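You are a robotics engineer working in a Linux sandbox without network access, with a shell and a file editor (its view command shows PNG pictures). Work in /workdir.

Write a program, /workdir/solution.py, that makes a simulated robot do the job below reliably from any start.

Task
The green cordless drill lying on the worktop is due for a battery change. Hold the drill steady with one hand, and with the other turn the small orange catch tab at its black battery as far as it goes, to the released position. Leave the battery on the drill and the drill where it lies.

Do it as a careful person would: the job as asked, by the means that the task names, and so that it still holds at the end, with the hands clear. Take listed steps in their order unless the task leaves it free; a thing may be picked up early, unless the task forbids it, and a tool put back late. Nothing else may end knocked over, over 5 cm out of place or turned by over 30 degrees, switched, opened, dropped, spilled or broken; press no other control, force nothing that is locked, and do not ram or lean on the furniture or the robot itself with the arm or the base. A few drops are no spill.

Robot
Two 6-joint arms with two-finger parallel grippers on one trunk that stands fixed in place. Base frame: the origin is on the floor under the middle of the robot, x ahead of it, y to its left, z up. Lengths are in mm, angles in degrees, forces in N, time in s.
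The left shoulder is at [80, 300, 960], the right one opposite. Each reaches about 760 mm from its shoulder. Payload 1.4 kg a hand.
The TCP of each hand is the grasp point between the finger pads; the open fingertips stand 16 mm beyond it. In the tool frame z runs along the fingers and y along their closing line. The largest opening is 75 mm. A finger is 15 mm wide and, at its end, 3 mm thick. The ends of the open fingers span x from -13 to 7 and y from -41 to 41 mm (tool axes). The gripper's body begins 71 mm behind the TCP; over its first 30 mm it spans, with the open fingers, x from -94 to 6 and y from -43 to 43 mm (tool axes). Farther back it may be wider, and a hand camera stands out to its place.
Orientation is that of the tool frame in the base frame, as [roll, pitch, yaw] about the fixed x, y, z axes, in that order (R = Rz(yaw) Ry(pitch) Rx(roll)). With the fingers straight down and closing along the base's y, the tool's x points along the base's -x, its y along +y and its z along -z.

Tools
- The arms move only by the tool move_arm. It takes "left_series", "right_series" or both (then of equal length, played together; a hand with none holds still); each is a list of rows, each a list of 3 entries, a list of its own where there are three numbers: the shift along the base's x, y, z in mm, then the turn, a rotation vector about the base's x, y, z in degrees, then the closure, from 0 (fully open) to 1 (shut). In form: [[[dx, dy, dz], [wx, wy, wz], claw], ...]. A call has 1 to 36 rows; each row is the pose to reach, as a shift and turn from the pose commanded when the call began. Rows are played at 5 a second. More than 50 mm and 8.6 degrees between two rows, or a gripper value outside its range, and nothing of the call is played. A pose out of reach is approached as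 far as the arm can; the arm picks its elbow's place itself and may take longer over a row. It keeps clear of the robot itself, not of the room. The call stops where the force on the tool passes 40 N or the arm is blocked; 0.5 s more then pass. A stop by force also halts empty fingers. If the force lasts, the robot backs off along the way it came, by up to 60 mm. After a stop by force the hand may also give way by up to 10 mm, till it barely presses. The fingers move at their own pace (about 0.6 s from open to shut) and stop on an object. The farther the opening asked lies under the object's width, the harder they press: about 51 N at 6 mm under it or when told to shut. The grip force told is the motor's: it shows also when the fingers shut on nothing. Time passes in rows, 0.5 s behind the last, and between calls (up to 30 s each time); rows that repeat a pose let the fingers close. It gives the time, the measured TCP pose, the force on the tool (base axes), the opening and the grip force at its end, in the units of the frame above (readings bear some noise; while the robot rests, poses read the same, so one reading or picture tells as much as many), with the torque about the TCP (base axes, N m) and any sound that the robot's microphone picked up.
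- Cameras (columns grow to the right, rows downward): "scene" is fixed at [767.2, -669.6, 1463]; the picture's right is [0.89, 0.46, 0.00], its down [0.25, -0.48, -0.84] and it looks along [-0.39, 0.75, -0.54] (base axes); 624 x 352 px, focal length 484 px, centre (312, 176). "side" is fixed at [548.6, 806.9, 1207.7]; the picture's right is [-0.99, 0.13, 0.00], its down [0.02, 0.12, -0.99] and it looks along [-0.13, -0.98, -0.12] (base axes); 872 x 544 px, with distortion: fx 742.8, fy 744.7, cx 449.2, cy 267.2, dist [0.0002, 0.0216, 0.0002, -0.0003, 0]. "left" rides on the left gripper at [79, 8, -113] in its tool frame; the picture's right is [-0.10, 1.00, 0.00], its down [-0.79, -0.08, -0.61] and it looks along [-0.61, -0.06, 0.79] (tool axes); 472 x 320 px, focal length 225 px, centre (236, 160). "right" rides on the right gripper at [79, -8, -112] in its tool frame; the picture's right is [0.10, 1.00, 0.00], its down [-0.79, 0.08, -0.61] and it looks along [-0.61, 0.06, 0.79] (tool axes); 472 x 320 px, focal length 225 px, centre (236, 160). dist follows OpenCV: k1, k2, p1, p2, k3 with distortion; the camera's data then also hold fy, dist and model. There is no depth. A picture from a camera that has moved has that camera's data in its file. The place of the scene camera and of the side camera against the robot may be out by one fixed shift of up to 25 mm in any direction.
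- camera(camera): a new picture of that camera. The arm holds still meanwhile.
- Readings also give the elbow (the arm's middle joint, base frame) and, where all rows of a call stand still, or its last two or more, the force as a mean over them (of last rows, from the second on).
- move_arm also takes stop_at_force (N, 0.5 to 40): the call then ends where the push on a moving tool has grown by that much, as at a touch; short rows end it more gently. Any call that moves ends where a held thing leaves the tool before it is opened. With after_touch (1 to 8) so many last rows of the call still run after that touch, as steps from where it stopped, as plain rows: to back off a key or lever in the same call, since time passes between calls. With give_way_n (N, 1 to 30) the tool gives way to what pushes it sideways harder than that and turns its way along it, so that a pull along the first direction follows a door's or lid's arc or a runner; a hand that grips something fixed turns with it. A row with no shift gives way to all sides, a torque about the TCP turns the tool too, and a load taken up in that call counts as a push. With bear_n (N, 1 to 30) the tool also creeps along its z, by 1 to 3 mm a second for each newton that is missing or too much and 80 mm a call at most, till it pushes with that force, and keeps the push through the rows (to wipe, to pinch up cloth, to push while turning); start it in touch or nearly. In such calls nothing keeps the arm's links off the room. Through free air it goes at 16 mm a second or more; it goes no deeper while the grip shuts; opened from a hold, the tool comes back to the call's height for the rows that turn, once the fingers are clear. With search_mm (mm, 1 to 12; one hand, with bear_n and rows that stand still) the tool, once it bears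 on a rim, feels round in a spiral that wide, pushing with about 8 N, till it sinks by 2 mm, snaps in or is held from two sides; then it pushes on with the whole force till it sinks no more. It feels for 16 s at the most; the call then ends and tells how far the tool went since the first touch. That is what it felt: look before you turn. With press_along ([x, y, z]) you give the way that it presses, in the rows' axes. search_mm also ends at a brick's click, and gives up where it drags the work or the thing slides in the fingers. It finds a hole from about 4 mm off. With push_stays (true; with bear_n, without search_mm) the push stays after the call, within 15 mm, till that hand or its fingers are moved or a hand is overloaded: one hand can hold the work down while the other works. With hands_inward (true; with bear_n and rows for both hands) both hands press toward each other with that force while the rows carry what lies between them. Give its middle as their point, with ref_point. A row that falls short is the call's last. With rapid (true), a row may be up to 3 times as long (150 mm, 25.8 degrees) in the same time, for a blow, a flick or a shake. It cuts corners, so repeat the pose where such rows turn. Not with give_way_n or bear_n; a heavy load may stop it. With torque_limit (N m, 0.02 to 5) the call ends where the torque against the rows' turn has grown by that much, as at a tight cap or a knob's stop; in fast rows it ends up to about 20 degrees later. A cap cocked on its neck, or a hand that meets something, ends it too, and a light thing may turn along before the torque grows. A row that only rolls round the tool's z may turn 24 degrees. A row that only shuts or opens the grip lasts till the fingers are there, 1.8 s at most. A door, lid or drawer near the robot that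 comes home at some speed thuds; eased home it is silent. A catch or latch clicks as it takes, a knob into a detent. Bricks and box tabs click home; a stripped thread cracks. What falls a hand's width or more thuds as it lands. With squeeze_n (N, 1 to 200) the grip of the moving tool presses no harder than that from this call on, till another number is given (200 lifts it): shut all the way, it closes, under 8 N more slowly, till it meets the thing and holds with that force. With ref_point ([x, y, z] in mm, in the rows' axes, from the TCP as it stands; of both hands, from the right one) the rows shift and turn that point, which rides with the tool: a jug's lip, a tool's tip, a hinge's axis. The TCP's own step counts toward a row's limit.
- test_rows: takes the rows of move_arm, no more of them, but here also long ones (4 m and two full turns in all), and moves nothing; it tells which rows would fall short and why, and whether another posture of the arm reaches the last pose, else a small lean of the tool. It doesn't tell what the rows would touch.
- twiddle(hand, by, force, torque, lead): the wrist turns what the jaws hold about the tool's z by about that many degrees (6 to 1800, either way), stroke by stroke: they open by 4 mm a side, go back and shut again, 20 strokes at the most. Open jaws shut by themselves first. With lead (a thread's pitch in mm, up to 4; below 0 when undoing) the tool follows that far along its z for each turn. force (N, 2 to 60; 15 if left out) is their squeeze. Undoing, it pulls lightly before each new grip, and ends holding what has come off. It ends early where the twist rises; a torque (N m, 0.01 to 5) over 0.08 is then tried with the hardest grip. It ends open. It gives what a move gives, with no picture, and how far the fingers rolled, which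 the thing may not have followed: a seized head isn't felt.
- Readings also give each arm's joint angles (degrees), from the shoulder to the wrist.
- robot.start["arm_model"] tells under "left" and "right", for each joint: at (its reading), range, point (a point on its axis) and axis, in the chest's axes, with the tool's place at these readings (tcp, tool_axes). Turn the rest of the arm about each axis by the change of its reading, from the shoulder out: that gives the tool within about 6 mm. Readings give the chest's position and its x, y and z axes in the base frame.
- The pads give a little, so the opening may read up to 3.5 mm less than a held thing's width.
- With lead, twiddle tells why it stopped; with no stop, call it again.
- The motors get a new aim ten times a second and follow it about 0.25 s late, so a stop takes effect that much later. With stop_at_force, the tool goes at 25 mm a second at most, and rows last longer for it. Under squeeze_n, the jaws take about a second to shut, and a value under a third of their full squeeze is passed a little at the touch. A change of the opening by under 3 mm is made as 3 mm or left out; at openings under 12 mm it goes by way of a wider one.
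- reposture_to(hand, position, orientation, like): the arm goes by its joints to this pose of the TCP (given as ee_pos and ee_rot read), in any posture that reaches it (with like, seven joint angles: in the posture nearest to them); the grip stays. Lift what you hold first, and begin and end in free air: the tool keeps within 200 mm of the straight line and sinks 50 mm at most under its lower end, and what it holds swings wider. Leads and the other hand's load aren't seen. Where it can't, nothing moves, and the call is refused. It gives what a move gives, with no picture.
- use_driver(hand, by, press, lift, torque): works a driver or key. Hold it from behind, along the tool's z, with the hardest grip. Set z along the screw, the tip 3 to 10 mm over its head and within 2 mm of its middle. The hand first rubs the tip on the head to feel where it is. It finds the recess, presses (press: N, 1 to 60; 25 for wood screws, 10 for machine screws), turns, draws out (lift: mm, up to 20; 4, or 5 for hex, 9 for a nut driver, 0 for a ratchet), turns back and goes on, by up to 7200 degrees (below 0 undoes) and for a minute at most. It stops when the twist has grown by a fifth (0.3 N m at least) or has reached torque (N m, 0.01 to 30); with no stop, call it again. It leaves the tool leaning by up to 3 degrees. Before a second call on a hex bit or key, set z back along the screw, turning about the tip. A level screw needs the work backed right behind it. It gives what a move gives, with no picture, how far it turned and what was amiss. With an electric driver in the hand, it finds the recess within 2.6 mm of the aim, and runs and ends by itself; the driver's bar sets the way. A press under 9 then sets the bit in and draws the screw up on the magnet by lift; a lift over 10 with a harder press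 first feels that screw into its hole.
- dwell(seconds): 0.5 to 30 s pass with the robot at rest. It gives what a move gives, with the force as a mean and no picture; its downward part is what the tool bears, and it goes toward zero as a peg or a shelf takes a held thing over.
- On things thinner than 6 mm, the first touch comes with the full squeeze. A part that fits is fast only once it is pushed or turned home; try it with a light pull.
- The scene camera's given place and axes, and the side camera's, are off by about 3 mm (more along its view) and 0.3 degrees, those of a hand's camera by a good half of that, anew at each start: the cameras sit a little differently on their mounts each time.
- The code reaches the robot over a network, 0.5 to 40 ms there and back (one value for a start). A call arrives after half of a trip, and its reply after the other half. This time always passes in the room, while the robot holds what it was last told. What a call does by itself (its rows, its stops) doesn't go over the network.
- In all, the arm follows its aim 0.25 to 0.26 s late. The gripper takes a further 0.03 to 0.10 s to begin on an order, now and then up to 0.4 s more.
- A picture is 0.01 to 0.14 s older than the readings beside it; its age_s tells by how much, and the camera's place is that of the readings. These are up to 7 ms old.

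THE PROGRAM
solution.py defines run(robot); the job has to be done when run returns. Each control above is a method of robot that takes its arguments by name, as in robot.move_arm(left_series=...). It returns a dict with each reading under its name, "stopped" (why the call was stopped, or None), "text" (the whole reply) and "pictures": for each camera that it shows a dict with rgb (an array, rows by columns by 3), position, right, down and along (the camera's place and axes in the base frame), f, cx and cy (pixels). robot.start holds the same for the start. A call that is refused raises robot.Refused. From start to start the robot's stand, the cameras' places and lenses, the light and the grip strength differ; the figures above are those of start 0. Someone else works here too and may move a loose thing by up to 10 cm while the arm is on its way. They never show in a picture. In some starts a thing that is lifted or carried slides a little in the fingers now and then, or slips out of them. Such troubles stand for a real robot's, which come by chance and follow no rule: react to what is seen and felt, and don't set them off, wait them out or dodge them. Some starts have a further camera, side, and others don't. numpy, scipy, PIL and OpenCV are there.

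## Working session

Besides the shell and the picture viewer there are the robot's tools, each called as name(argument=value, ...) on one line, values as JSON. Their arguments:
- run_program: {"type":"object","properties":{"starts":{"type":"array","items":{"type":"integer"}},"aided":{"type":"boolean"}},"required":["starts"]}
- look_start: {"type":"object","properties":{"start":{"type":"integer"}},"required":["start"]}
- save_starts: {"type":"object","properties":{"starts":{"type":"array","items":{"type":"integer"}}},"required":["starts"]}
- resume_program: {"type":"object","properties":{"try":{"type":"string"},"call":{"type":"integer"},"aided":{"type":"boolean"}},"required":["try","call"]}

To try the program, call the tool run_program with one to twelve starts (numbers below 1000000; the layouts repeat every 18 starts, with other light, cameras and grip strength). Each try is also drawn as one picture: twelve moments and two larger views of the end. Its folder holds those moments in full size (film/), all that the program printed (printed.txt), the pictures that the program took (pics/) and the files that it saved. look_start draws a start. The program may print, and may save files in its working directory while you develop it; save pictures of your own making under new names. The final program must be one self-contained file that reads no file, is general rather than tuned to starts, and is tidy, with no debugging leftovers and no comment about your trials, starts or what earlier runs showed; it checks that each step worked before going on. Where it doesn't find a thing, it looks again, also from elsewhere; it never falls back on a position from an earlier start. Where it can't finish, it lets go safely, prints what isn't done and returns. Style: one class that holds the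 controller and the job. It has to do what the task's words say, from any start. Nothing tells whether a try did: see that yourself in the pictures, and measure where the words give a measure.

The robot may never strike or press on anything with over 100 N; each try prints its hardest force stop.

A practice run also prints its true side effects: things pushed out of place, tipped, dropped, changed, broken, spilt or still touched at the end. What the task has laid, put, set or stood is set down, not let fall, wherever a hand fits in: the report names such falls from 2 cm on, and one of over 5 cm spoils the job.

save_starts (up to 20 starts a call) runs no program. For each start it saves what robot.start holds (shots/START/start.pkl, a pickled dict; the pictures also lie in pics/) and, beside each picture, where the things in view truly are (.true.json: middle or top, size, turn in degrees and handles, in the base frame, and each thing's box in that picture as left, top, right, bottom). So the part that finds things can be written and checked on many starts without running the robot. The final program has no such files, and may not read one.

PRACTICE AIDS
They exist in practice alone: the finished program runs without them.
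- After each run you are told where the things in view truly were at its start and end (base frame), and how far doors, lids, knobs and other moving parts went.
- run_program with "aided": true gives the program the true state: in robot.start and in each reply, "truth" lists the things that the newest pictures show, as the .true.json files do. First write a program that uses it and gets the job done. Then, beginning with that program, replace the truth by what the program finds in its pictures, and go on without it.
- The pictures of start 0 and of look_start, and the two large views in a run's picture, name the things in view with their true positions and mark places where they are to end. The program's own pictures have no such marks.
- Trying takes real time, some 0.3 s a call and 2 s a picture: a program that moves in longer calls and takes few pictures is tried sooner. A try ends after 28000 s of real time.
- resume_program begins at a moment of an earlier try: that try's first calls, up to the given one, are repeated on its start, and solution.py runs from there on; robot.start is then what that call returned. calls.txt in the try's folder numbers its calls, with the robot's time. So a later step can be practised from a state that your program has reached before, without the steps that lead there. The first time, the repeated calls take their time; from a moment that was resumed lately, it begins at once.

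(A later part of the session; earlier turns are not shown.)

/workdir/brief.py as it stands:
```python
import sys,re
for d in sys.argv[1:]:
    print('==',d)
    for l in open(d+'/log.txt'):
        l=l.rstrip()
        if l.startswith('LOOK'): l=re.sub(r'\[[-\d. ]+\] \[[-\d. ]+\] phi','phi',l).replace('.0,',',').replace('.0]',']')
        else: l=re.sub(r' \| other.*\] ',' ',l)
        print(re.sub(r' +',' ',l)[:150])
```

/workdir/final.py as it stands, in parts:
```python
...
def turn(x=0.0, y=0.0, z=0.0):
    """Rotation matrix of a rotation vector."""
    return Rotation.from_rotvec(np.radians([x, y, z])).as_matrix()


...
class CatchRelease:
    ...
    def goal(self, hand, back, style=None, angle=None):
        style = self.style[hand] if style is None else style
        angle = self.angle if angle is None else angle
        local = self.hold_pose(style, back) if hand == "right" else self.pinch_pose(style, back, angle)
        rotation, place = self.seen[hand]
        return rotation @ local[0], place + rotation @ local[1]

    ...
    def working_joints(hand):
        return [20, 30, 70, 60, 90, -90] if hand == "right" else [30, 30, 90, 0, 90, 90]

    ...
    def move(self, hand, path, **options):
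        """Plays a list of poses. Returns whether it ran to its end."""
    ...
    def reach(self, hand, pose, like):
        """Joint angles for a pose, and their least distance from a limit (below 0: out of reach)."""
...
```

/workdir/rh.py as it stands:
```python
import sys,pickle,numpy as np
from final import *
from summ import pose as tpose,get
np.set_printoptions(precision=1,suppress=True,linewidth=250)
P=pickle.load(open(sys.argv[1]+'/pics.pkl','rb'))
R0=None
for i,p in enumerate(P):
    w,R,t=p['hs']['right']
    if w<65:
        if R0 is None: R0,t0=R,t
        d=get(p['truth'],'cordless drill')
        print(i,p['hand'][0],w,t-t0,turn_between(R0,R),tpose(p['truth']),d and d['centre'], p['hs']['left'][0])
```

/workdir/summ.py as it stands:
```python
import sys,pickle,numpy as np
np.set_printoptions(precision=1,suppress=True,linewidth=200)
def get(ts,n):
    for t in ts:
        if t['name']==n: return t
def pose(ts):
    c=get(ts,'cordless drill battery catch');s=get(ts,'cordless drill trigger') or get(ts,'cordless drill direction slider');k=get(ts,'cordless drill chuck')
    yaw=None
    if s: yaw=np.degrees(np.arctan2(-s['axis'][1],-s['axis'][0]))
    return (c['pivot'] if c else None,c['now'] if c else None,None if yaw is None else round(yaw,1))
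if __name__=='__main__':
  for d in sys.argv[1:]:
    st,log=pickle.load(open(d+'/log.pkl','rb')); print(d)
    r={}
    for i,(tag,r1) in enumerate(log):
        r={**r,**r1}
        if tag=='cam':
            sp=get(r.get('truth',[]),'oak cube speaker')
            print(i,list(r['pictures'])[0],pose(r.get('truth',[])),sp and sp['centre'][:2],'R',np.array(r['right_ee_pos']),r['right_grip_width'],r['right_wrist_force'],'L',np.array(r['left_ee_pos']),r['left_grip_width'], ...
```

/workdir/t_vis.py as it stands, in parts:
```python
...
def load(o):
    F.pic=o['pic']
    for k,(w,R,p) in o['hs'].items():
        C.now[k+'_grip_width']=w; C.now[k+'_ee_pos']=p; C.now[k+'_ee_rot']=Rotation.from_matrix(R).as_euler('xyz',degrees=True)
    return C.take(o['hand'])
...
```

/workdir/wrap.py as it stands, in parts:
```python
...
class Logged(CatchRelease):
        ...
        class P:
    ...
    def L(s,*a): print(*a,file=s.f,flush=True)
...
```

```bash
cd /workdir && python3 rh.py runs/007_start7 | head -30; python3 brief.py runs/007_start7 | sed -n 15,70p | cut -c1-130
```

```text
7 r 53.6 [0. 0. 0.] [0. 0. 0.] ([506.0, -26.0, 952.0], -0.0, np.float64(22.4)) [507.0, -108.0, 951.0] 75.0
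8 l 53.6 [-0.1 -0.3 -0.3] [ 0.1 -0.6  0. ] ([506.0, -26.0, 953.0], -0.0, np.float64(22.4)) [507.0, -108.0, 951.0] 36.0
9 l 53.6 [ 0.  -0.5 -0.3] [ 0.2 -0.7  0. ] ([506.0, -26.0, 953.0], -0.0, np.float64(22.4)) [507.0, -108.0, 951.0] 36.0
10 l 53.6 [-0.2 -0.1 -0.3] [ 0.2 -0.7  0. ] ([506.0, -26.0, 953.0], -0.0, np.float64(22.4)) [507.0, -108.0, 951.0] 36.0
11 l 53.6 [-0.1 -0.2 -0.3] [ 0.1 -0.7  0. ] ([506.0, -26.0, 953.0], -0.0, np.float64(22.4)) [507.0, -108.0, 951.0] 36.0
12 l 53.6 [-0.1  0.  -0.4] [ 0.1 -0.8  0. ] ([506.0, -26.0, 953.0], 1.2, np.float64(22.4)) [507.0, -108.0, 951.0] 20.1
13 l 53.6 [ 0.  -0.1 -0.4] [ 0.1 -0.8 -0.1] ([507.0, -26.0, 953.0], 2.6, np.float64(21.7)) [507.0, -108.0, 952.0] 20.1
14 l 53.6 [ 0.1 -0.1 -0.4] [ 0.1 -0.8 -0.1] ([507.0, -27.0, 953.0], 3.6, np.float64(21.7)) [507.0, -108.0, 952.0] 20.1
15 l 53.6 [ 0.1 -0.2 -0.4] [ 0.1 -0.8 -0.1] ([507.0, -27.0, 953.0], 6.4, np.float64(21.7)) [507.0, -109.0, 951.0] 20.5
16 l 53.6 [ 0.2 -0.2 -0.5] [ 0.1 -0.8 -0.2] ([507.0, -27.0, 953.0], 7.8, np.float64(21.7)) [507.0, -109.0, 951.0] 20.5
17 l 53.6 [ 0.3 -0.3 -0.5] [ 0.3 -0.9 -0.2] ([507.0, -27.0, 953.0], 12.9, np.float64(21.7)) [508.0, -109.0, 951.0] 20.8
18 l 53.6 [ 0.3 -0.3 -0.5] [ 0.3 -0.9 -0.3] ([508.0, -27.0, 953.0], 17.5, np.float64(21.7)) [508.0, -109.0, 951.0] 21.1
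19 l 53.6 [ 0.4 -0.5 -0.5] [ 0.3 -1.  -0.3] ([508.0, -27.0, 953.0], 20.0, np.float64(21.7)) [508.0, -109.0, 952.0] 21.1
20 l 53.6 [ 0.4 -0.5 -0.5] [ 0.3 -1.  -0.3] ([508.0, -27.0, 953.0], 21.2, np.float64(21.7)) [508.0, -109.0, 952.0] 21.1
21 l 53.6 [ 0.6 -0.7 -0.3] [ 0.3 -1.  -0.3] ([508.0, -27.0, 953.0], 26.5, np.float64(21.7)) [508.0, -109.0, 952.0] 21.4
22 l 53.6 [ 0.6 -0.7 -0.3] [ 0.3 -1.  -0.3] ([508.0, -27.0, 953.0], 29.2, np.float64(21.2)) [508.0, -109.0, 952.0] 21.1
23 l 53.6 [ 0.6 -0.7 -0.2] [ 0.3 -1.  -0.3] ([508.0, -28.0, 953.0], 36.2, np.float64(21.2)) [508.0, -109.0, 952.0] 21.4
24 l 53.6 [ 0.6 -0.7 -0.2] [ 0.3 -1.  -0.4] ([508.0, -28.0, 953.0], 40.0, np.float64(21.2)) [508.0, -109.0, 952.0] 21.4
25 l 53.6 [ 0.6 -0.6 -0.2] [ 0.3 -1.  -0.4] ([508.0, -28.0, 953.0], 44.8, np.float64(21.2)) [508.0, -109.0, 952.0] 21.4
26 l 53.6 [ 0.7 -0.7 -0.2] [ 0.3 -1.  -0.4] ([508.0, -28.0, 953.0], 51.2, np.float64(21.2)) [508.0, -109.0, 952.0] 21.4
27 l 53.6 [ 0.7 -0.7 -0.2] [ 0.3 -1.  -0.4] ([508.0, -28.0, 953.0], 59.6, np.float64(21.2)) [508.0, -109.0, 952.0] 21.1
28 l 53.6 [ 0.8 -0.8 -0.3] [ 0.3 -1.  -0.4] ([508.0, -28.0, 953.0], 60.0, np.float64(21.2)) [508.0, -109.0, 952.0] 20.5
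29 l 53.6 [ 0.8 -0.9 -0.3] [ 0.3 -1.  -0.5] ([508.0, -28.0, 953.0], 60.0, np.float64(21.2)) [508.0, -110.0, 952.0] 20.5
30 l 53.6 [ 0.8 -0.8 -0.2] [ 0.4 -1.1 -0.5] ([509.0, -28.0, 953.0], 59.8, np.float64(21.2)) [508.0, -110.0, 952.0] 0.0
 settle r t20.5 [470.9 -90.4 948.6] err [ 5.1 -0.6 -5.3] F [-4.4, -2.7, 0.0] w 75.0 0.0 [-0.2, 1.0, 1.3]
 settle r t21.3 [470.5 -89.3 949.2] err [ 9.8 0.8 -10. ] F [3.7, 2.3, 3.2] w 75.0 0.1 [0.3, 0.1, 0.4]
 settle r t22.1 [468.8 -89.5 949.8] err [ 12.8 2. -14.1] F [5.1, 3.6, 1.4] w 75.0 0.0 [0.3, 0.2, 1.2]
 settle r t22.8 [468.3 -90.3 949.7] err [ 12.5 2.4 -14.2] F [4.4, 3.2, 1.8] w 75.0 0.2 [1.0, 0.5, 0.8]
LOOK 3 right True phi 0.0 [0.79] TRUE [509, -28, 948] 0.0 yaw 19.9 spk [620, -41]
 settle r t23.7 [467.5 -90.7 949.7] err [ 12. 3.7 -14.2] F [8.1, 4.5, 2.2] w 75.0 0.0 [1.3, 1.5, 0.4]
 settle r t24.4 [468.2 -91.8 949.6] err [ 12.7 3.9 -14.3] F [5.7, 3.9, 1.6] w 75.0 0.1 [0.5, -0.1, 1.1]
 settle r t25.1 [468.2 -91.8 949.6] err [ 12.7 4. -14.3] F [4.4, 3.0, 2.2] w 75.0 0.1 [0.4, 0.3, 1.3]
 settle r t25.9 [468.1 -91.8 949.5] err [ 12.6 4.2 -14.4] F [5.5, 3.2, 1.8] w 75.0 0.1 [1.3, 0.7, 1.7]
LOOK 4 right True phi 0.0 [0.79] TRUE [509, -28, 948] 0.0 yaw 19.9 spk [620, -41]
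 settle r t26.8 [468. -93.2 949.3] err [ 11.6 4.1 -14.9] F [2.2, 1.2, -0.9] w 75.0 0.1 [-0.1, 0.3, 0.6]
 settle r t27.5 [467.9 -93.2 949.3] err [ 11.5 3.9 -14.9] F [3.6, 1.5, -0.3] w 75.0 0.0 [0.3, 0.2, 1.0]
 settle r t28.3 [467.8 -93.3 949.3] err [ 11.4 3.7 -14.9] F [3.4, 1.8, 0.5] w 75.0 0.0 [0.2, 0.5, 1.5]
 settle r t29.0 [467.7 -93.3 949.3] err [ 11.3 3.4 -14.9] F [2.2, 1.2, 0.6] w 75.0 0.2 [0.1, -0.8, 1.0]
LOOK 5 right True phi 0.0 [0.82] TRUE [509, -28, 948] 0.0 yaw 19.9 spk [620, -41]
 settle r t29.9 [467.6 -93.4 949.3] err [ 11.4 3.9 -14.7] F [2.3, 2.1, 0.6] w 75.0 0.0 [0.9, 0.8, 0.5]
 settle r t30.6 [467.5 -94.2 949.3] err [ 11.3 3.5 -14.7] F [5.9, 3.3, 1.5] w 75.0 0.1 [0.7, 1.1, 1.2]
 settle r t31.4 [467.5 -94.3 949.2] err [ 11.3 3.1 -14.8] F [4.5, 3.5, 1.3] w 75.0 0.0 [-0.6, 0.9, 0.1]
 settle r t32.1 [467.4 -94.3 949.2] err [ 11.2 2.7 -14.8] F [4.2, 2.9, 1.2] w 75.0 0.0 [0.6, 0.4, 1.1]
LOOK 6 right True phi 0.0 [0.75] TRUE [509, -28, 948] 0.0 yaw 19.9 spk [620, -41]
 hold_drill r t34.4 [469.5 -93.8 951.6] err [ 13.3 3.2 -12.4] F [3.9, 1.5, 0.4] w 53.6 59.7 [0.1, -0.1, 1.2]
 work r t37.4 [468.9 -94.6 950.1] err [ 12.7 2.4 -13.9] F [1.7, 0.4, 15.7] w 53.6 59.5 [0.2, 1.1, 0.8]
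LOOK 7 right True phi 0.0 [0.76] TRUE [506, -26, 952] -0.0 yaw 22.4 spk [620, -41]
style left -65 True
 approach l t41.8 [ 420.6 72.7 1037.2] err [1.1 1.5 4.2] F [1.3, 0.6, 2.9] w 36.0 0.0 [-0.6, -0.4, 18.6]
LOOK 8 left True phi 0.3 [0.93, 0.93, 0.84, 0.93] TRUE [506, -26, 953] -0.0 yaw 22.4 spk [620, -41]
style left -65 True
 settle l t45.4 [449.1 54.7 981.7] err [-3.4 2.4 -1.1] F [-2.0, 2.0, 0.6] w 36.0 0.0 [0.1, 0.6, 17.9]
 settle l t46.2 [454.1 53.2 988.4] err [-1.7 1.8 0.3] F [-6.9, 2.8, 0.0] w 36.0 0.2 [0.1, 0.8, 18.7]
LOOK 9 left True phi 0.3 [0.87, 0.87] TRUE [506, -26, 953] -0.0 yaw 22.4 spk [620, -41]
 settle l t48.6 [480.1 43.6 955.5] err [-2.9 2.3 -1.2] F [-6.5, 2.7, 0.8] w 36.0 0.1 [-0.1, 0.2, 19.6]
 settle l t49.4 [481.7 42.8 958.1] err [-2.5 2. -0.1] F [-4.1, 2.3, -0.8] w 36.0 0.1 [0.0, -0.6, 19.1]
LOOK 10 left True phi -0.0 [0.88, 0.87] TRUE [506, -26, 953] -0.0 yaw 22.4 spk [620, -41]
 settle l t51.1 [497.4 28.7 948.9] err [-3. 2.2 0.1] F [-6.4, 1.9, 0.8] w 36.0 0.0 [-0.2, -0.2, 18.5]
LOOK 11 left True phi 0.2 [0.86, 0.86] TRUE [506, -26, 953] -0.0 yaw 22.4 spk [620, -41]
 release_catch l t54.3 [497.9 28.9 946.9] err [-2.5 2.4 -1.9] F [-2.6, 2.2, 2.6] w 20.1 13.2 [-0.9, -0.7, 18.7]
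 pull l t55.2 [500.2 30.9 946.8] err [-6.6 1. -2. ] F [-7.2, 3.9, -0.3] w 20.1 12.9 [0.5, 0.2, 19.4]
LOOK 12 left True phi 1.0 [0.85, 0.86] TRUE [506, -26, 953] 1.2 yaw 22.4 spk [620, -41]
 pull l t56.4 [502. 31.7 947. ] err [-10.1 -0.4 -1.8] F [-7.8, 3.8, 0.9] w 20.1 13.0 [0.2, 0.0, 19.8]
LOOK 13 left True phi 2.6 [0.81, 0.84] TRUE [507, -26, 953] 2.6 yaw 21.7 spk [620, -41]
 pull l t57.6 [503.6 31.6 947.2] err [-13.4 -1.3 -1.6] F [-9.9, 4.8, 1.7] w 20.1 13.1 [0.5, -0.2, 18.8]
LOOK 14 left True phi 4.0 [0.82, 0.87] TRUE [507, -27, 953] 3.6 yaw 21.7 spk [620, -41]
 pull l t58.9 [506.4 30.9 947.4] err [-15.2 -1.6 -1.4] F [-11.0, 5.0, 2.4] w 20.5 14.6 [0.1, 0.3, 19.4]
LOOK 15 left True phi 6.6 [0.82, 0.86] TRUE [507, -27, 953] 6.4 yaw 21.7 spk [620, -41]
 pull l t59.9 [507.8 31.1 947.4] err [-13.6 0.1 -1.4] F [-12.4, 6.2, 0.8] w 20.5 14.6 [-0.3, -0.2, 19.8]
LOOK 16 left True phi 8.0 [0.87, 0.86] TRUE [507, -27, 953] 7.8 yaw 21.7 spk [620, -41]
 pull l t61.2 [512.5 31.1 948.2] err [-13.3 0.5 -0.6] F [-13.3, 7.1, 1.8] w 20.8 16.9 [0.6, -1.0, 19.0]
LOOK 17 left True phi 12.5 [0.83, 0.85] TRUE [507, -27, 953] 12.9 yaw 21.7 spk [620, -41]
 pull l t62.2 [517. 31.5 948.8] err [-10.4 2. 0. ] F [-8.9, 4.5, 1.1] w 21.1 17.4 [-0.1, -0.5, 19.4]
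LOOK 18 left True phi 17.0 [0.88, 0.89] TRUE [508, -27, 953] 17.5 yaw 21.7 spk [620, -41]
 pull l t63.2 [519.2 31. 949. ] err [-9.6 1.7 0.2] F [-8.3, 5.0, 1.4] w 21.1 17.5 [0.2, -0.5, 20.5]
LOOK 19 left True phi 19.6 [0.87, 0.89] TRUE [508, -27, 953] 20.0 yaw 21.7 spk [620, -41]
 pull l t64.2 [520.2 31. 949.3] err [-7.8 2.1 0.5] F [-8.0, 5.0, 0.8] w 21.1 17.7 [-0.3, 0.4, 19.2]
LOOK 20 left True phi 20.8 [0.85, 0.85] TRUE [508, -27, 953] 21.2 yaw 21.7 spk [620, -41]
 pull l t65.2 [525.5 30.8 949.8] err [-6.3 2.9 1. ] F [-9.2, 5.4, 1.2] w 21.4 19.2 [1.0, 1.1, 19.1]
LOOK 21 left True phi 25.9 [0.86, 0.86] TRUE [508, -27, 953] 26.5 yaw 21.7 spk [620, -41]
```

```bash
cd /workdir && cat > t_lean.py <<'E'
import pickle,numpy as np
from final import *
np.set_printoptions(precision=0,suppress=True,linewidth=200)
class Rb: pass
for st,piv in ((0,(559,-28)),(1,(509,-28)),(2,(509,22))):
    r=Rb(); r.start=pickle.load(open(f'shots/{st}/start.pkl','rb'))
    c=CatchRelease(r); c.seen['right']=turn(z=20),np.array([*piv,948.])
    if st==0: print(np.array(r.start['arm_model']['right']['range']).T)
    for lean in (0,5,10,15,20):
        print(st,lean,[(c.reach('right',c.goal('right',0,(lean,side),0),c.working_joints('right'))) for side in (5,-5)])
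E
python3 t_lean.py; python3 brief.py runs/008_start3 | sed -n 1,40p | cut -c1-120
```

```text
[[-148.  -88.    0.    2.  -88.    2. -118.]
 [ 173.  118.    0.  175.   88.  178.  118.]]
0 0 [(array([ 28.,  55.,  30.,  81.,  85., -87.]), -1), (array([ 31.,  56.,  30.,  81.,  95., -84.]), -1)]
0 5 [(array([ 28.,  62.,  15.,  88.,  85., -87.]), -1), (array([ 31.,  56.,  29.,  87.,  96., -84.]), -1)]
0 10 [(array([ 28.,  49.,  41.,  80.,  86., -87.]), np.float64(8.088997472793949)), (array([ 32.,  50.,  40.,  80.,  96., -83.]), np.float64(7.760505771468644))]
0 15 [(array([ 28.,  41.,  57.,  68.,  86., -87.]), np.float64(20.32397814153596)), (array([ 32.,  42.,  56.,  68.,  97., -83.]), np.float64(19.946203298821416))]
0 20 [(array([ 28.,  34.,  68.,  57.,  86., -87.]), np.float64(30.775184908974786)), (array([ 32.,  36.,  67.,  58.,  97., -83.]), np.float64(30.3118033638222))]
1 0 [(array([ 31.,  49.,  40.,  88.,  85., -84.]), -1), (array([ 34.,  51.,  38.,  88.,  95., -81.]), -1)]
1 5 [(array([ 31.,  41.,  55.,  79.,  86., -84.]), np.float64(8.792238700315423)), (array([ 35.,  42.,  53.,  80.,  96., -80.]), np.float64(7.854221996878735))]
1 10 [(array([ 31.,  34.,  66.,  69.,  86., -84.]), np.float64(18.578594769558507)), (array([ 35.,  36.,  65.,  70.,  97., -80.]), np.float64(17.589915962742893))]
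1 15 [(array([ 31.,  29.,  76.,  60.,  87., -84.]), np.float64(27.641518366269366)), (array([ 35.,  31.,  74.,  61.,  98., -80.]), np.float64(26.594176486495847))]
1 20 [(array([ 32.,  24.,  84.,  52.,  87., -84.]), np.float64(34.12718756804348)), (array([ 36.,  26.,  83.,  53.,  99., -80.]), np.float64(35.24586262163756))]
2 0 [(array([ 36.,  53.,  32.,  88.,  85., -79.]), -1), (array([ 39.,  54.,  32.,  85.,  95., -76.]), -1)]
2 5 [(array([ 36.,  52.,  35.,  87.,  86., -79.]), np.float64(0.752540585960574)), (array([ 40.,  57.,  26.,  88.,  96., -75.]), -1)]
2 10 [(array([ 36.,  42.,  53.,  74.,  87., -79.]), np.float64(13.606488911213333)), (array([ 40.,  46.,  48.,  78.,  97., -75.]), np.float64(10.20655784702764))]
2 15 [(array([ 37.,  36.,  65.,  64.,  88., -79.]), np.float64(23.942940159687282)), (array([ 40.,  39.,  60.,  67.,  99., -75.]), np.float64(20.796703877471387))]
2 20 [(array([ 37.,  30.,  74.,  55.,  89., -79.]), np.float64(33.407311654965035)), (array([ 41.,  34.,  71.,  58., 100., -75.]), np.float64(30.3433563250329))]
== runs/008_start3
 park l t2.0 [ 289.7 299.6 1108.8] err [-0.2 -0.4 -1.2] F [-0.9, -1.3, -3.9] w 75.0 0.0 [0.1, 1.0, 0.9]
 park r t3.9 [ 290.2 -298.9 1106.6] err [ 0.3 1.1 -3.4] F [-0.4, -0.3, -1.4] w 75.0 0.1 [-0.7, -0.7, -1.9]
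SURVEY 0 scene True [544.1 -34.7 959.1] [0.91] TRUE [559.0, -28.0, 948.0] 0.0 yaw 19.9 spk None
style right (15, 5) True
 approach r t9.4 [ 479.9 -123.3 1072.4] err [-3. -4.9 0.8] F [-8.6, -4.1, -5.8] w 75.0 0.0 [-0.5, -0.3, -2.3]
LOOK 1 right True phi 0.0 [0.82, 0.81, 0.82] TRUE [559, -28, 948] 0.0 yaw 19.9 spk [670, -41]
style right (15, 5) True
 settle r t13.5 [ 510.2 -94.8 1006.9] err [-1.8 -4.2 1.1] F [-1.0, -1.1, 0.9] w 75.0 0.1 [-0.3, -0.1, -1.4]
LOOK 2 right True phi 0.0 [0.62, 0.62, 0.42, 0.62] TRUE [559, -28, 948] 0.0 yaw 19.9 spk [670, -41]
 settle r t16.7 [520.5 -84.4 960.2] err [-1. -1.6 4.3] F [-5.5, -4.4, -1.4] w 75.0 0.0 [0.1, -0.6, -1.1]
 settle r t17.4 [519.8 -87.1 952.7] err [-0.9 -0.1 0. ] F [-3.0, -1.0, -1.2] w 75.0 0.1 [0.3, -0.3, -0.7]
 settle r t18.1 [519.8 -86.6 957.3] err [-0.8 0.4 0.3] F [-5.8, -3.2, -2.7] w 75.0 0.1 [-0.7, 0.1, -1.2]
LOOK 3 right True phi 0.0 [0.66, 0.66, 0.66, 0.66] TRUE [559, -28, 948] 0.0 yaw 19.9 spk [670, -41]
 settle r t19.5 [520.8 -90.1 958. ] err [-1. 1.1 2.1] F [-5.0, -2.2, -2.1] w 75.0 0.1 [-0.3, 0.1, -1.4]
 settle r t20.2 [521.8 -91.4 958.4] err [-0.2 0.5 4.3] F [0.3, 0.4, 1.9] w 75.0 0.2 [-0.5, -0.9, -0.9]
 settle r t21.0 [521.5 -90.8 956.4] err [0.3 0.5 4.4] F [1.5, 1.0, 0.8] w 75.0 0.1 [-1.3, -0.3, -1.8]
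LOOK 4 right True phi 0.0 [0.7] TRUE [559, -28, 948] 0.0 yaw 19.9 spk [670, -41]
 hold_drill r t23.9 [522.1 -90.9 952. ] err [0.9 0.4 0. ] F [5.0, 1.2, 3.0] w 52.9 26.5 [-0.2, -0.9, -1.9]
 hold_drill r t25.0 [521.7 -90.5 951.9] err [0.5 0.8 7.9] F [6.8, 2.6, 6.2] w 52.9 27.6 [-0.4, -0.7, -1.2]
 hold_drill r t26.1 [521.7 -90.2 951.9] err [ 0.5 1.1 11.9] F [7.0, 3.6, 6.7] w 52.9 27.1 [0.6, -0.7, -0.7]
 hold_drill r t27.2 [521.7 -91. 951.6] err [ 0.5 0.3 15.6] F [6.1, 3.7, 8.5] w 52.9 27.2 [-0.3, -0.3, -0.9]
 hold_drill r t28.4 [521.5 -90.8 951.6] err [ 0.3 0.5 19.6] F [6.2, 2.5, 10.2] w 52.7 26.9 [0.3, -0.9, -0.9]
 hold_drill r t29.5 [521.5 -91.2 951.5] err [ 0.3 0.1 23.5] F [4.9, 2.8, 10.9] w 52.7 27.6 [1.0, -0.1, -1.3]
 hold_drill r t30.6 [522.2 -91.2 950.7] err [ 1. 0.1 26.7] F [4.6, 2.5, 10.9] w 53.0 27.8 [0.1, -0.5, -1.4]
LOOK 5 right True phi 0.0 [0.71] TRUE [558, -27, 950] -0.0 yaw 21.2 spk [670, -41]
style left -65 True
 approach l t34.9 [ 470.2 70.8 1037.1] err [1.9 1.6 3.2] F [0.3, 0.6, 2.7] w 36.0 0.0 [4.8, 2.0, 11.5]
LOOK 6 left True phi 0.6 [0.96, 0.95, 0.97, 0.96] TRUE [558, -27, 950] -0.0 yaw 21.2 spk [670, -41]
style left -65 True
 settle l t38.2 [501.5 54.9 992.5] err [-1.4 1.9 -1.9] F [-6.0, 2.2, 0.6] w 36.0 0.1 [4.5, 2.2, 10.7]
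 settle l t38.9 [503. 53.9 997.2] err [-1.2 1.3 -2.4] F [-4.4, 1.0, -2.1] w 36.0 0.1 [3.4, 2.9, 11.0]
LOOK 7 left True phi 0.3 [0.94, 0.93] TRUE [558, -27, 950] -0.0 yaw 21.2 spk [670, -41]
 settle l t41.5 [529.8 44.6 966.9] err [-1.8 1.4 0.6] F [-0.7, 0.4, 2.4] w 36.0 0.0 [3.8, 1.7, 11.3]
LOOK 8 left True phi 0.0 [0.94, 0.94] TRUE [558, -27, 949] -0.0 yaw 21.2 spk [670, -41]
 settle l t43.1 [545.1 31.2 955.2] err [-1.6 2.9 -1.5] F [-3.9, 1.6, 1.2] w 36.0 0.0 [3.8, 1.7, 10.6]
 settle l t43.9 [545.5 29.1 957.9] err [-1.1 2.3 -0.9] F [-3.7, 1.5, -1.0] w 36.0 0.0 [3.7, 1.9, 9.8]
LOOK 9 left True phi 0.2 [0.97, 0.97] TRUE [558, -27, 949] -0.0 yaw 21.2 spk [670, -41]
 release_catch l t47.0 [545.1 29.8 955.5] err [-1.5 3. -3.3] F [-3.3, 0.5, 0.0] w 20.1 10.9 [4.5, 1.7, 11.0]
 pull l t48.1 [550.5 31.4 954.6] err [-7.1 1.1 -4.2] F [-12.6, 3.9, 1.3] w 20.1 11.6 [3.4, 0.7, 9.5]
```

```bash
cd /workdir && grep -n "let_go\|opening" runs/007_start7/log.txt | cut -c1-260 | tail -12; cat runs/007_start7/calls.txt | tail -22 | cut -c1-200; cat summ.py
```

```text
89:  let_go l t80.7 [567.5  10.3 956.6] err [0.3 0.5 2.8] F [-5.5, 1.9, 0.4] w 38.1 0.0 | other [469.7 -95.4 949.9] [-0.9, 0.2, 19.2] 
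90:  let_go l t82.2 [554.8  29.5 970.1] err [ 2.5 -3.3 -5.3] F [4.6, -1.1, -1.4] w 38.1 0.0 | other [469.7 -95.4 949.9] [-0.7, -0.9, 19.5] 
91:  let_go l t83.7 [ 493.3   61.9 1031.9] err [ 2.9 -2.5 -1.4] F [6.2, -1.9, -0.3] w 38.1 0.1 | other [469.7 -95.4 949.9] [-0.5, -1.3, 20.1] 
92:  let_go r t84.6 [472.7 -94.8 947.2] err [ 3.8 -0.2 -2.9] F [-3.5, -2.6, 0.3] w 69.1 0.1 | other [ 493.4   61.6 1031.8] [0.0, -0.7, -0.2] stopped in row 1 (right hand): the force on the tool passed its limit at 40 N (the readings are from after the stop); t
93:  let_go r t86.1 [ 462.2 -101.9  970.6] err [ -1.   -1.  -10.4] F [-0.9, -0.7, -2.7] w 75.0 0.1 | other [ 493.3   61.4 1031.8] [-0.2, -0.4, -0.1] 
94:  let_go r t87.8 [ 441.6 -120.5 1048.1] err [-1.1  1.4 -8.1] F [4.9, 2.1, 3.9] w 75.0 0.1 | other [ 493.3   61.4 1031.8] [0.2, 1.4, -0.1] 
74 71.2 s move_arm
75 71.2 s camera
76 72.4 s move_arm
77 72.4 s camera
78 74.3 s move_arm
79 74.3 s camera
80 75.3 s move_arm
81 75.3 s camera
82 77.7 s move_arm
83 77.7 s camera
84 78.8 s move_arm
85 80.7 s move_arm
86 82.2 s move_arm
87 83.7 s move_arm
88 84.6 s move_arm
89 86.1 s move_arm
90 87.8 s move_arm
91 87.8 s camera
92 89.0 s move_arm
93 92.3 s move_arm
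94 93.2 s move_arm
95 97.2 s move_arm
import sys,pickle,numpy as np
np.set_printoptions(precision=1,suppress=True,linewidth=200)
def get(ts,n):
    for t in ts:
        if t['name']==n: return t
def pose(ts):
    c=get(ts,'cordless drill battery catch');s=get(ts,'cordless drill trigger') or get(ts,'cordless drill direction slider');k=get(ts,'cordless drill chuck')
    yaw=None
    if s: yaw=np.degrees(np.arctan2(-s['axis'][1],-s['axis'][0]))
    return (c['pivot'] if c else None,c['now'] if c else None,None if yaw is None else round(yaw,1))
if __name__=='__main__':
  for d in sys.argv[1:]:
    st,log=pickle.load(open(d+'/log.pkl','rb')); print(d)
    r={}
    for i,(tag,r1) in enumerate(log):
        r={**r,**r1}
        if tag=='cam':
            sp=get(r.get('truth',[]),'oak cube speaker')
            print(i,list(r['pictures'])[0],pose(r.get('truth',[])),sp and sp['centre'][:2],'R',np.array(r['right_ee_pos']),r['right_grip_width'],r['right_wrist_force'],'L',np.array(r['left_ee_pos']),r['left_grip_width'],r['left_wrist_force'])
```

```bash
cd /workdir && cat > met.py <<'E'
import sys,pickle,glob,numpy as np,re
from summ import pose as tpose,get
np.set_printoptions(precision=1,suppress=True,linewidth=250)
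for d in sorted(sum([glob.glob('runs/'+a+'*') for a in sys.argv[1:]],[])):
    try: P=pickle.load(open(d+'/pics.pkl','rb'))
    except Exception as e: print(d,e); continue
    T=[tpose(p['truth']) for p in P]; S=[get(p['truth'],'oak cube speaker') for p in P]; S=[np.array(s['centre'][:2]) for s in S if s]
    ok=[i for i,t in enumerate(T) if t[0] is not None and t[2] is not None]
    if not ok: print(d,'no truth'); continue
    piv=np.array([T[i][0] for i in ok]); yaw=np.array([T[i][2] for i in ok]); dd=piv-piv[0]
    held=[k for k,i in enumerate(ok) if P[i]['hs']['right'][0]<65]
    g=held[0] if held else 0
    k=np.argmax(np.linalg.norm(dd[:,:2],axis=1))
    log=open(d+'/log.txt').read()
    print(d[5:],re.findall(r'CFG (.*)',log),'grip',dd[g],'%.1f'%(yaw[g]-yaw[0]),'max',dd[k],'%.1f'%(yaw[k]-yaw[0]),'end',dd[-1],'%.1f'%(yaw[-1]-yaw[0]),'ang',T[ok[-1]][1],'spk',S[-1]-S[0] if S else None,'pics',len(P),'stops',log.count('stopped'),re.findall(r't(\d+)\.\d',log)[-1])
E
python3 met.py 007 008
cat > expA.py <<'E'
import sys,os,re,json
sys.path.insert(0,'/workdir')
import wrap,importlib; importlib.reload(wrap)
from wrap import *
import final
class X(Logged):
    def choose_style(s,hand):
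        if hand=='left': return super().choose_style(hand)
        styles = list(itertools.product(range(s.c.get('lean',5), 45, 5), (5, -5)))
        room = [min(8, *(s.reach(hand, s.goal(hand, back, style, 0), s.working_joints(hand))[1] for back in (110,50,0))) for style in styles]
        s.style[hand] = styles[int(np.argmax(room))]; s.L('style',s.style[hand])
        return max(room) > 1
    def hold_down(s):
        if not s.c.get('bear'): return super().hold_down()
        s.move('right',[s.aim['right']]*10,bear_n=s.c['bear'],press_along=[0,0,-1],push_stays=True)
        s.L(s.now['text'].split('chest axes')[-1][60:400])
    def let_go(s,hand):
        if hand=='right' and hand in s.at_drill and s.c.get('bear'):
            R,p=s.aim[hand]
            for k in range(3):
                s.move(hand,[(R,p+[0,0,k+1])]*3)
        return super().let_go(hand)
def run(robot):
    f='/workdir/cfgs.json'; L=json.load(open(f)); c=L.pop(0); json.dump(L,open(f,'w'))
    final.GRIP_N=c.get('grip',28)
    x=X(robot); x.c=c; x.L('CFG',c,os.getcwd())
    try: x.run()
    finally: pickle.dump(x.pics,open('pics.pkl','wb'))
E
cp expA.py solution.py; echo '[{"bear":20,"grip":28},{"bear":20,"grip":45}]' > cfgs.json
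```

```text
007_start7 [] grip [-3.  2.  4.] 2.5 max [-3.  2.  4.] 2.5 end [1. 1. 0.] 1.3 ang 60.0 spk [0. 0.] pics 32 stops 2 97
008_start3 [] grip [-1.  1.  2.] 1.3 max [11. -9.  0.] -4.9 end [  3. -12.   0.] -5.4 ang 59.9 spk [11. -9.] pics 29 stops 1 89
008_start7 [] grip [0. 0. 2.] 0.0 max [ 14. -10.   2.] -6.0 end [ 9. -9.  0.] -4.2 ang 60.0 spk [11. -7.] pics 33 stops 0 93
```

run_program(starts=[7,3], aided=true)

```text
start 7: the program ran to its end; ended at 96 s after 94 calls; force stops 1, the hardest at 40 N; side effects: none; picture: runs/009_start7/film.png
truly, at the start (base frame, mm): cordless drill middle [507.0, -109.0, 948.0], turned 177.0 degrees; cordless drill battery catch middle [498.0, 6.0, 948.0], turned to 0.0 degrees (shut 0.0, open 60.0); spanner middle [395.0, -512.0, 924.0], turned -96.0 degrees; audio jack middle [528.0, 198.0, 926.0], turned -70.0 degrees; boring bit middle [562.0, 326.0, 931.0], turned -90.0 degrees; safety goggles middle [510.0, -591.0, 957.0], turned -90.0 degrees; boring bit middle [590.0, 326.0, 933.0], turned -90.0 degrees; clear bit tray middle [590.0, 312.0, 940.0], turned -90.0 degrees; hex key middle [385.0, -178.0, 922.0], turned -80.0 degrees; boring bit middle [618.0, 326.0, 934.0], turned -90.0 degrees; glue gun power switch middle [558.0, -359.0, 982.0], turned to -7.0 degrees (shut -7.0, open 7.0); drill battery middle [456.0, -16.0, 948.0], turned -156.0 degrees; glue gun middle [598.0, -391.0, 948.0], turned 34.0 degrees; cordless drill direction slider middle [535.0, -194.0, 948.0], slid to 0.0 (shut 0.0, open 14.0); drill press chuck guard middle [582.0, 535.0, 1236.0], turned to 0.0 degrees (shut 0.0, open 85.0); moisture meter middle [509.0, -772.0, 933.0], turned 8.0 degrees
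truly, at the end (base frame, mm): cordless drill middle [511.0, -114.0, 948.0], turned 179.0 degrees; cordless drill battery catch middle [543.0, -8.0, 948.0], turned to 59.9 degrees (shut 0.0, open 60.0); hex key middle [385.0, -178.0, 922.0], turned -80.0 degrees; glue gun power switch middle [558.0, -359.0, 982.0], turned to -7.0 degrees (shut -7.0, open 7.0); spanner middle [395.0, -512.0, 924.0], turned -96.0 degrees; cordless drill direction slider middle [533.0, -200.0, 948.0], slid to 0.0 (shut 0.0, open 14.0); audio jack middle [528.0, 198.0, 926.0], turned -70.0 degrees; boring bit middle [562.0, 326.0, 931.0], turned -90.0 degrees; cordless drill trigger middle [523.0, -122.0, 948.0], slid to -0.0 (shut 0.0, open 8.0); glue gun middle [598.0, -391.0, 948.0], turned 34.0 degrees; boring bit middle [590.0, 326.0, 933.0], turned -90.0 degrees; clear bit tray middle [590.0, 312.0, 940.0], turned -90.0 degrees; drill battery middle [465.0, -18.0, 948.0], turned -156.0 degrees; boring bit middle [618.0, 326.0, 934.0], turned -90.0 degrees; safety goggles middle [510.0, -591.0, 957.0], turned -90.0 degrees; drill press chuck guard middle [582.0, 535.0, 1236.0], turned to 0.0 degrees (shut 0.0, open 85.0)
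truly, parts that move: cordless drill battery catch turns from 0 (shut) to 60 (open) degrees: 0 at the start, 0 to 60 on the way, 59.9 at the end; glue gun power switch turns from -7 (shut) to 7 (open) degrees: -7 at the start, -7 to -7 on the way, -7 at the end; cordless drill direction slider slides from 0 (shut) to 14 (open) mm: 0 at the start, 0 to 0 on the way, 0 at the end; drill press chuck guard turns from 0 (shut) to 85 (open) degrees: 0 at the start, 0 to 0 on the way, 0 at the end; drill press chuck turns from 0 (shut) to 360 (open) degrees: 0 at the start, 0 to 0 on the way, 0 at the end; cordless drill trigger slides from 0 (shut) to 8 (open) mm: -0 at the start, -0 to -0 on the way, -0 at the end; cordless drill chuck turns from 0 (shut) to 360 (open) degrees: -0 at the start, -0 to -0 on the way, 0 at the end
Done: the catch is at its released stop, and the hands are clear.

start 3: the program ran to its end; ended at 506 s after 403 calls; force stops 2, the hardest at 40 N; side effects: none; picture: runs/009_start3/film.png
truly, at the start (base frame, mm): cordless drill middle [557.0, -109.0, 948.0], turned 177.0 degrees; cordless drill battery catch middle [548.0, 6.0, 948.0], turned to 0.0 degrees (shut 0.0, open 60.0); hex key middle [435.0, -178.0, 922.0], turned -80.0 degrees; spanner middle [445.0, -512.0, 924.0], turned -96.0 degrees; audio jack middle [578.0, 198.0, 926.0], turned -70.0 degrees; boring bit middle [612.0, 326.0, 931.0], turned -90.0 degrees; glue gun power switch middle [608.0, -359.0, 982.0], turned to -7.0 degrees (shut -7.0, open 7.0); cordless drill trigger middle [569.0, -117.0, 948.0], slid to -0.0 (shut 0.0, open 8.0); clear bit tray middle [640.0, 312.0, 940.0], turned -90.0 degrees; boring bit middle [640.0, 326.0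, 933.0], turned -90.0 degrees; glue gun middle [648.0, -391.0, 948.0], turned 34.0 degrees; drill battery middle [506.0, -16.0, 948.0], turned -156.0 degrees; boring bit middle [668.0, 326.0, 934.0], turned -90.0 degrees; safety goggles middle [560.0, -591.0, 957.0], turned -90.0 degrees; cordless drill chuck middle [669.0, -128.0, 948.0], turned to -0.0 degrees (shut 0.0, open 360.0)
truly, at the end (base frame, mm): cordless drill middle [555.0, -119.0, 948.0], turned 165.0 degrees; cordless drill battery catch middle [601.0, -18.0, 948.0], turned to 59.8 degrees (shut 0.0, open 60.0); hex key middle [435.0, -178.0, 922.0], turned -80.0 degrees; spanner middle [445.0, -512.0, 924.0], turned -96.0 degrees; cordless drill direction slider middle [567.0, -207.0, 948.0], slid to 0.0 (shut 0.0, open 14.0); glue gun power switch middle [608.0, -359.0, 982.0], turned to -7.0 degrees (shut -7.0, open 7.0); cordless drill trigger middle [566.0, -129.0, 948.0], slid to -0.0 (shut 0.0, open 8.0); audio jack middle [578.0, 198.0, 926.0], turned -70.0 degrees; boring bit middle [612.0, 326.0, 931.0], turned -90.0 degrees; glue gun middle [648.0, -391.0, 948.0], turned 34.0 degrees; drill battery middle [522.0, -18.0, 948.0], turned -163.0 degrees; boring bit middle [640.0, 326.0, 933.0], turned -90.0 degrees; clear bit tray middle [640.0, 312.0, 940.0], turned -90.0 degrees; safety goggles middle [560.0, -591.0, 957.0], turned -90.0 degrees; boring bit middle [668.0, 326.0, 934.0], turned -90.0 degrees; cordless drill chuck middle [662.0, -159.0, 948.0], turned to -4.1 degrees (shut 0.0, open 360.0)
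truly, parts that move: cordless drill battery catch turns from 0 (shut) to 60 (open) degrees: 0 at the start, 0 to 60 on the way, 59.8 at the end; glue gun power switch turns from -7 (shut) to 7 (open) degrees: -7 at the start, -7 to -7 on the way, -7 at the end; cordless drill trigger slides from 0 (shut) to 8 (open) mm: -0 at the start, -0 to -0 on the way, -0 at the end; cordless drill chuck turns from 0 (shut) to 360 (open) degrees: -0 at the start, -4.1 to -0 on the way, -4.1 at the end; drill press chuck guard turns from 0 (shut) to 85 (open) degrees: 0 at the start, 0 to 0 on the way, 0 at the end; cordless drill direction slider slides from 0 (shut) to 14 (open) mm: 0 at the start, 0 to 0 on the way, 0 at the end
Taking the tab again, because the tab is not between the fingers.
Taking the tab again, because the tab is not between the fingers.
Taking the tab again, because the tab is not between the fingers.
Starting again, because the tab is not between the fingers.
Taking the tab again, because the tab is not between the fingers.
Taking the tab again, because the tab is not between the fingers.
Taking the tab again, because the tab is not between the fingers.
Starting again, because the tab is not between the fingers.
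Taking the tab again, because the tab is not between the fingers.
Taking the tab again, because the tab is not between the fingers.
Taking the tab again, because the tab is not between the fingers.
Starting again, because the tab is not between the fingers.
Taking the tab again, because the tab is not between the fingers.
Taking the tab again, because the tab is not between the fingers.
Taking the tab again, because the tab is not between the fingers.
Starting again, because the tab is not between the fingers.
Not done: the catch is not known to be released, because the left hand did not get to its place.
```

```bash
cd /workdir && python3 met.py 009; python3 brief.py runs/009_start7 | grep -v "settle\|pull" | cut -c1-135 | awk 'NR>8 && (NR<24 || /let_go/)'; grep -A1 "hold_drill" runs/009_start7/log.txt | tail -2 | cut -c1-400; grep stopped runs/009_start*/log.txt | cut -c1-330
```

```text
009_start3 ["{'bear': 20, 'grip': 45} /workdir/runs/009_start3"] grip [-1.  0.  5.] 0.0 max [ 16. -11.   8.] -11.2 end [ 16. -11.   8.] -11.2 ang 60.0 spk [11. -8.] pics 102 stops 3 506
009_start7 ["{'bear': 20, 'grip': 28} /workdir/runs/009_start7"] grip [-2.  0.  4.] 0.7 max [ 9. -5.  0.] -3.1 end [ 9. -5.  0.] -3.1 ang 59.9 spk [ 5. -4.] pics 36 stops 1 95
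style (10, 5)
LOOK 2 right True phi 0.0 [0.76] TRUE [509, -28, 948] 0.0 yaw 19.9 spk [620, -41]
LOOK 3 right True phi 0.0 [0.65, 0.65, 0.65, 0.65] TRUE [509, -28, 948] 0.0 yaw 19.9 spk [620, -41]
LOOK 4 right True phi 0.0 [0.71] TRUE [509, -28, 948] 0.0 yaw 19.9 spk [620, -41]
 hold_drill r t24.5 [467.8 -92.2 953.3] err [1.2 1.1 4.2] F [-1.5, -0.8, 0.8] w 50.2 23.6 [0.4, 1.0, -1.3]
 hold_drill r t27.2 [467.3 -93.2 952.8] err [0.7 0.1 3.7] F [3.3, 2.1, 17.7] w 49.9 28.5 [0.2, 0.3, -1.5]

LOOK 5 right True phi 0.0 [0.73] TRUE [507, -28, 952] -0.0 yaw 20.6 spk [620, -41]
style left -65 True
 approach l t31.6 [ 424.2 72.5 1038.2] err [1.5 2.3 4.2] F [0.7, 1.0, 4.0] w 36.0 0.2 [-0.9, -0.6, 20.3]
LOOK 6 left True phi 0.3 [0.94, 0.93, 0.87, 0.93] TRUE [507, -28, 952] -0.0 yaw 20.6 spk [620, -41]
style left -65 True
LOOK 7 left True phi 0.2 [0.88, 0.87] TRUE [507, -28, 952] -0.0 yaw 20.6 spk [620, -41]
LOOK 8 left True phi 0.0 [0.87, 0.87] TRUE [507, -28, 952] -0.0 yaw 20.6 spk [620, -41]
LOOK 9 left True phi 0.1 [0.9, 0.9] TRUE [507, -28, 952] -0.0 yaw 20.6 spk [620, -41]
 let_go l t75.1 [571.6 5.7 943.8] err [1. 1.9 0.2] F [0.9, -0.7, 0.7] w 20.5 12.0 [-3.5, -3.7, 18.8]
 let_go l t77.0 [571.6 5. 946.3] err [1. 1.2 2.7] F [0.2, 0.1, 0.7] w 38.4 0.1 [-3.7, -3.3, 18.0]
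 let_go l t78.6 [561.7 26.1 960.1] err [ 1.9 -3.1 -5.4] F [4.8, -1.8, -0.5] w 38.4 0.1 [-4.1, -3.9, 18.0]
 let_go l t80.1 [ 512.5 58. 1026.4] err [ 3.7 -2.5 -2.3] F [5.8, -1.1, 0.2] w 38.4 0.0 [-2.6, -4.0, 17.6]
 let_go r t84.3 [473.6 -95.8 948.6] err [ 0.8 -0.9 -0.2] F [-9.2, -4.3, 15.5] w 51.8 28.3 [3.9, -1.7, 0.0]
 let_go r t85.1 [475.9 -96.8 945.3] err [ 3.1 -1.9 -3.5] F [8.3, 2.9, 2.8] w 71.3 0.0 stopped in row 1 (right hand): the force on the t
 let_go r t86.6 [ 469.3 -102.8 970.9] err [-1.5 1.1 -9.1] F [-1.5, 0.7, -2.8] w 74.7 0.0 [-0.6, -0.6, 0.1]
 let_go r t88.2 [ 450.7 -114.6 1054.8] err [ 0. 3.7 -5.5] F [-0.1, 1.0, -2.3] w 74.7 0.1 [-0.2, 0.0, 0.0]
  hold_drill r t27.2 [467.3 -93.2 952.8] err [0.7 0.1 3.7] F [3.3, 2.1, 17.7] w 49.9 28.5 | other [ 289.9  300.1 1108. ] [0.2, 0.3, -1.5] 

runs/009_start3/log.txt:  pull l t63.6 [613.8   9.7 966.8] err [ 8.8 11.5  7.6] F [3.4, -1.2, 0.4] w 0.0 4.1 | other [521.9 -92.9 956.2] [0.3, 1.7, 20.8] stopped in row 3 (left hand): the held thing left the tool; the commanded pose is now the measured one
runs/009_start3/log.txt:  let_go r t121.7 [529.3 -92.1 948.4] err [ 5.5  0.9 -8.3] F [7.2, 4.2, 3.3] w 70.0 0.1 | other [ 544.6   64.6 1034.6] [-0.9, 0.1, -0.2] stopped in row 1 (right hand): the force on the tool passed its limit at 40 N (the readings are from after the stop); the commanded pose is now the measured one
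runs/009_start3/log.txt:  let_go r t424.8 [526.  -95.8 948.7] err [ 3.9 -1.5 -5.3] F [-4.3, -2.6, -1.0] w 68.0 0.1 | other [ 562.2   53.9 1030.4] [0.4, 0.4, 0.2] stopped in row 1 (right hand): the force on the tool passed its limit at 40 N (the readings are from after the stop); the commanded pose is now the measured one
runs/009_start7/log.txt:  let_go r t85.1 [475.9 -96.8 945.3] err [ 3.1 -1.9 -3.5] F [8.3, 2.9, 2.8] w 71.3 0.0 | other [ 512.6   58.  1026.1] [-0.5, -0.4, 1.7] stopped in row 1 (right hand): the force on the tool passed its limit at 40 N (the readings are from after the stop); the commanded pose is now the measured one
```

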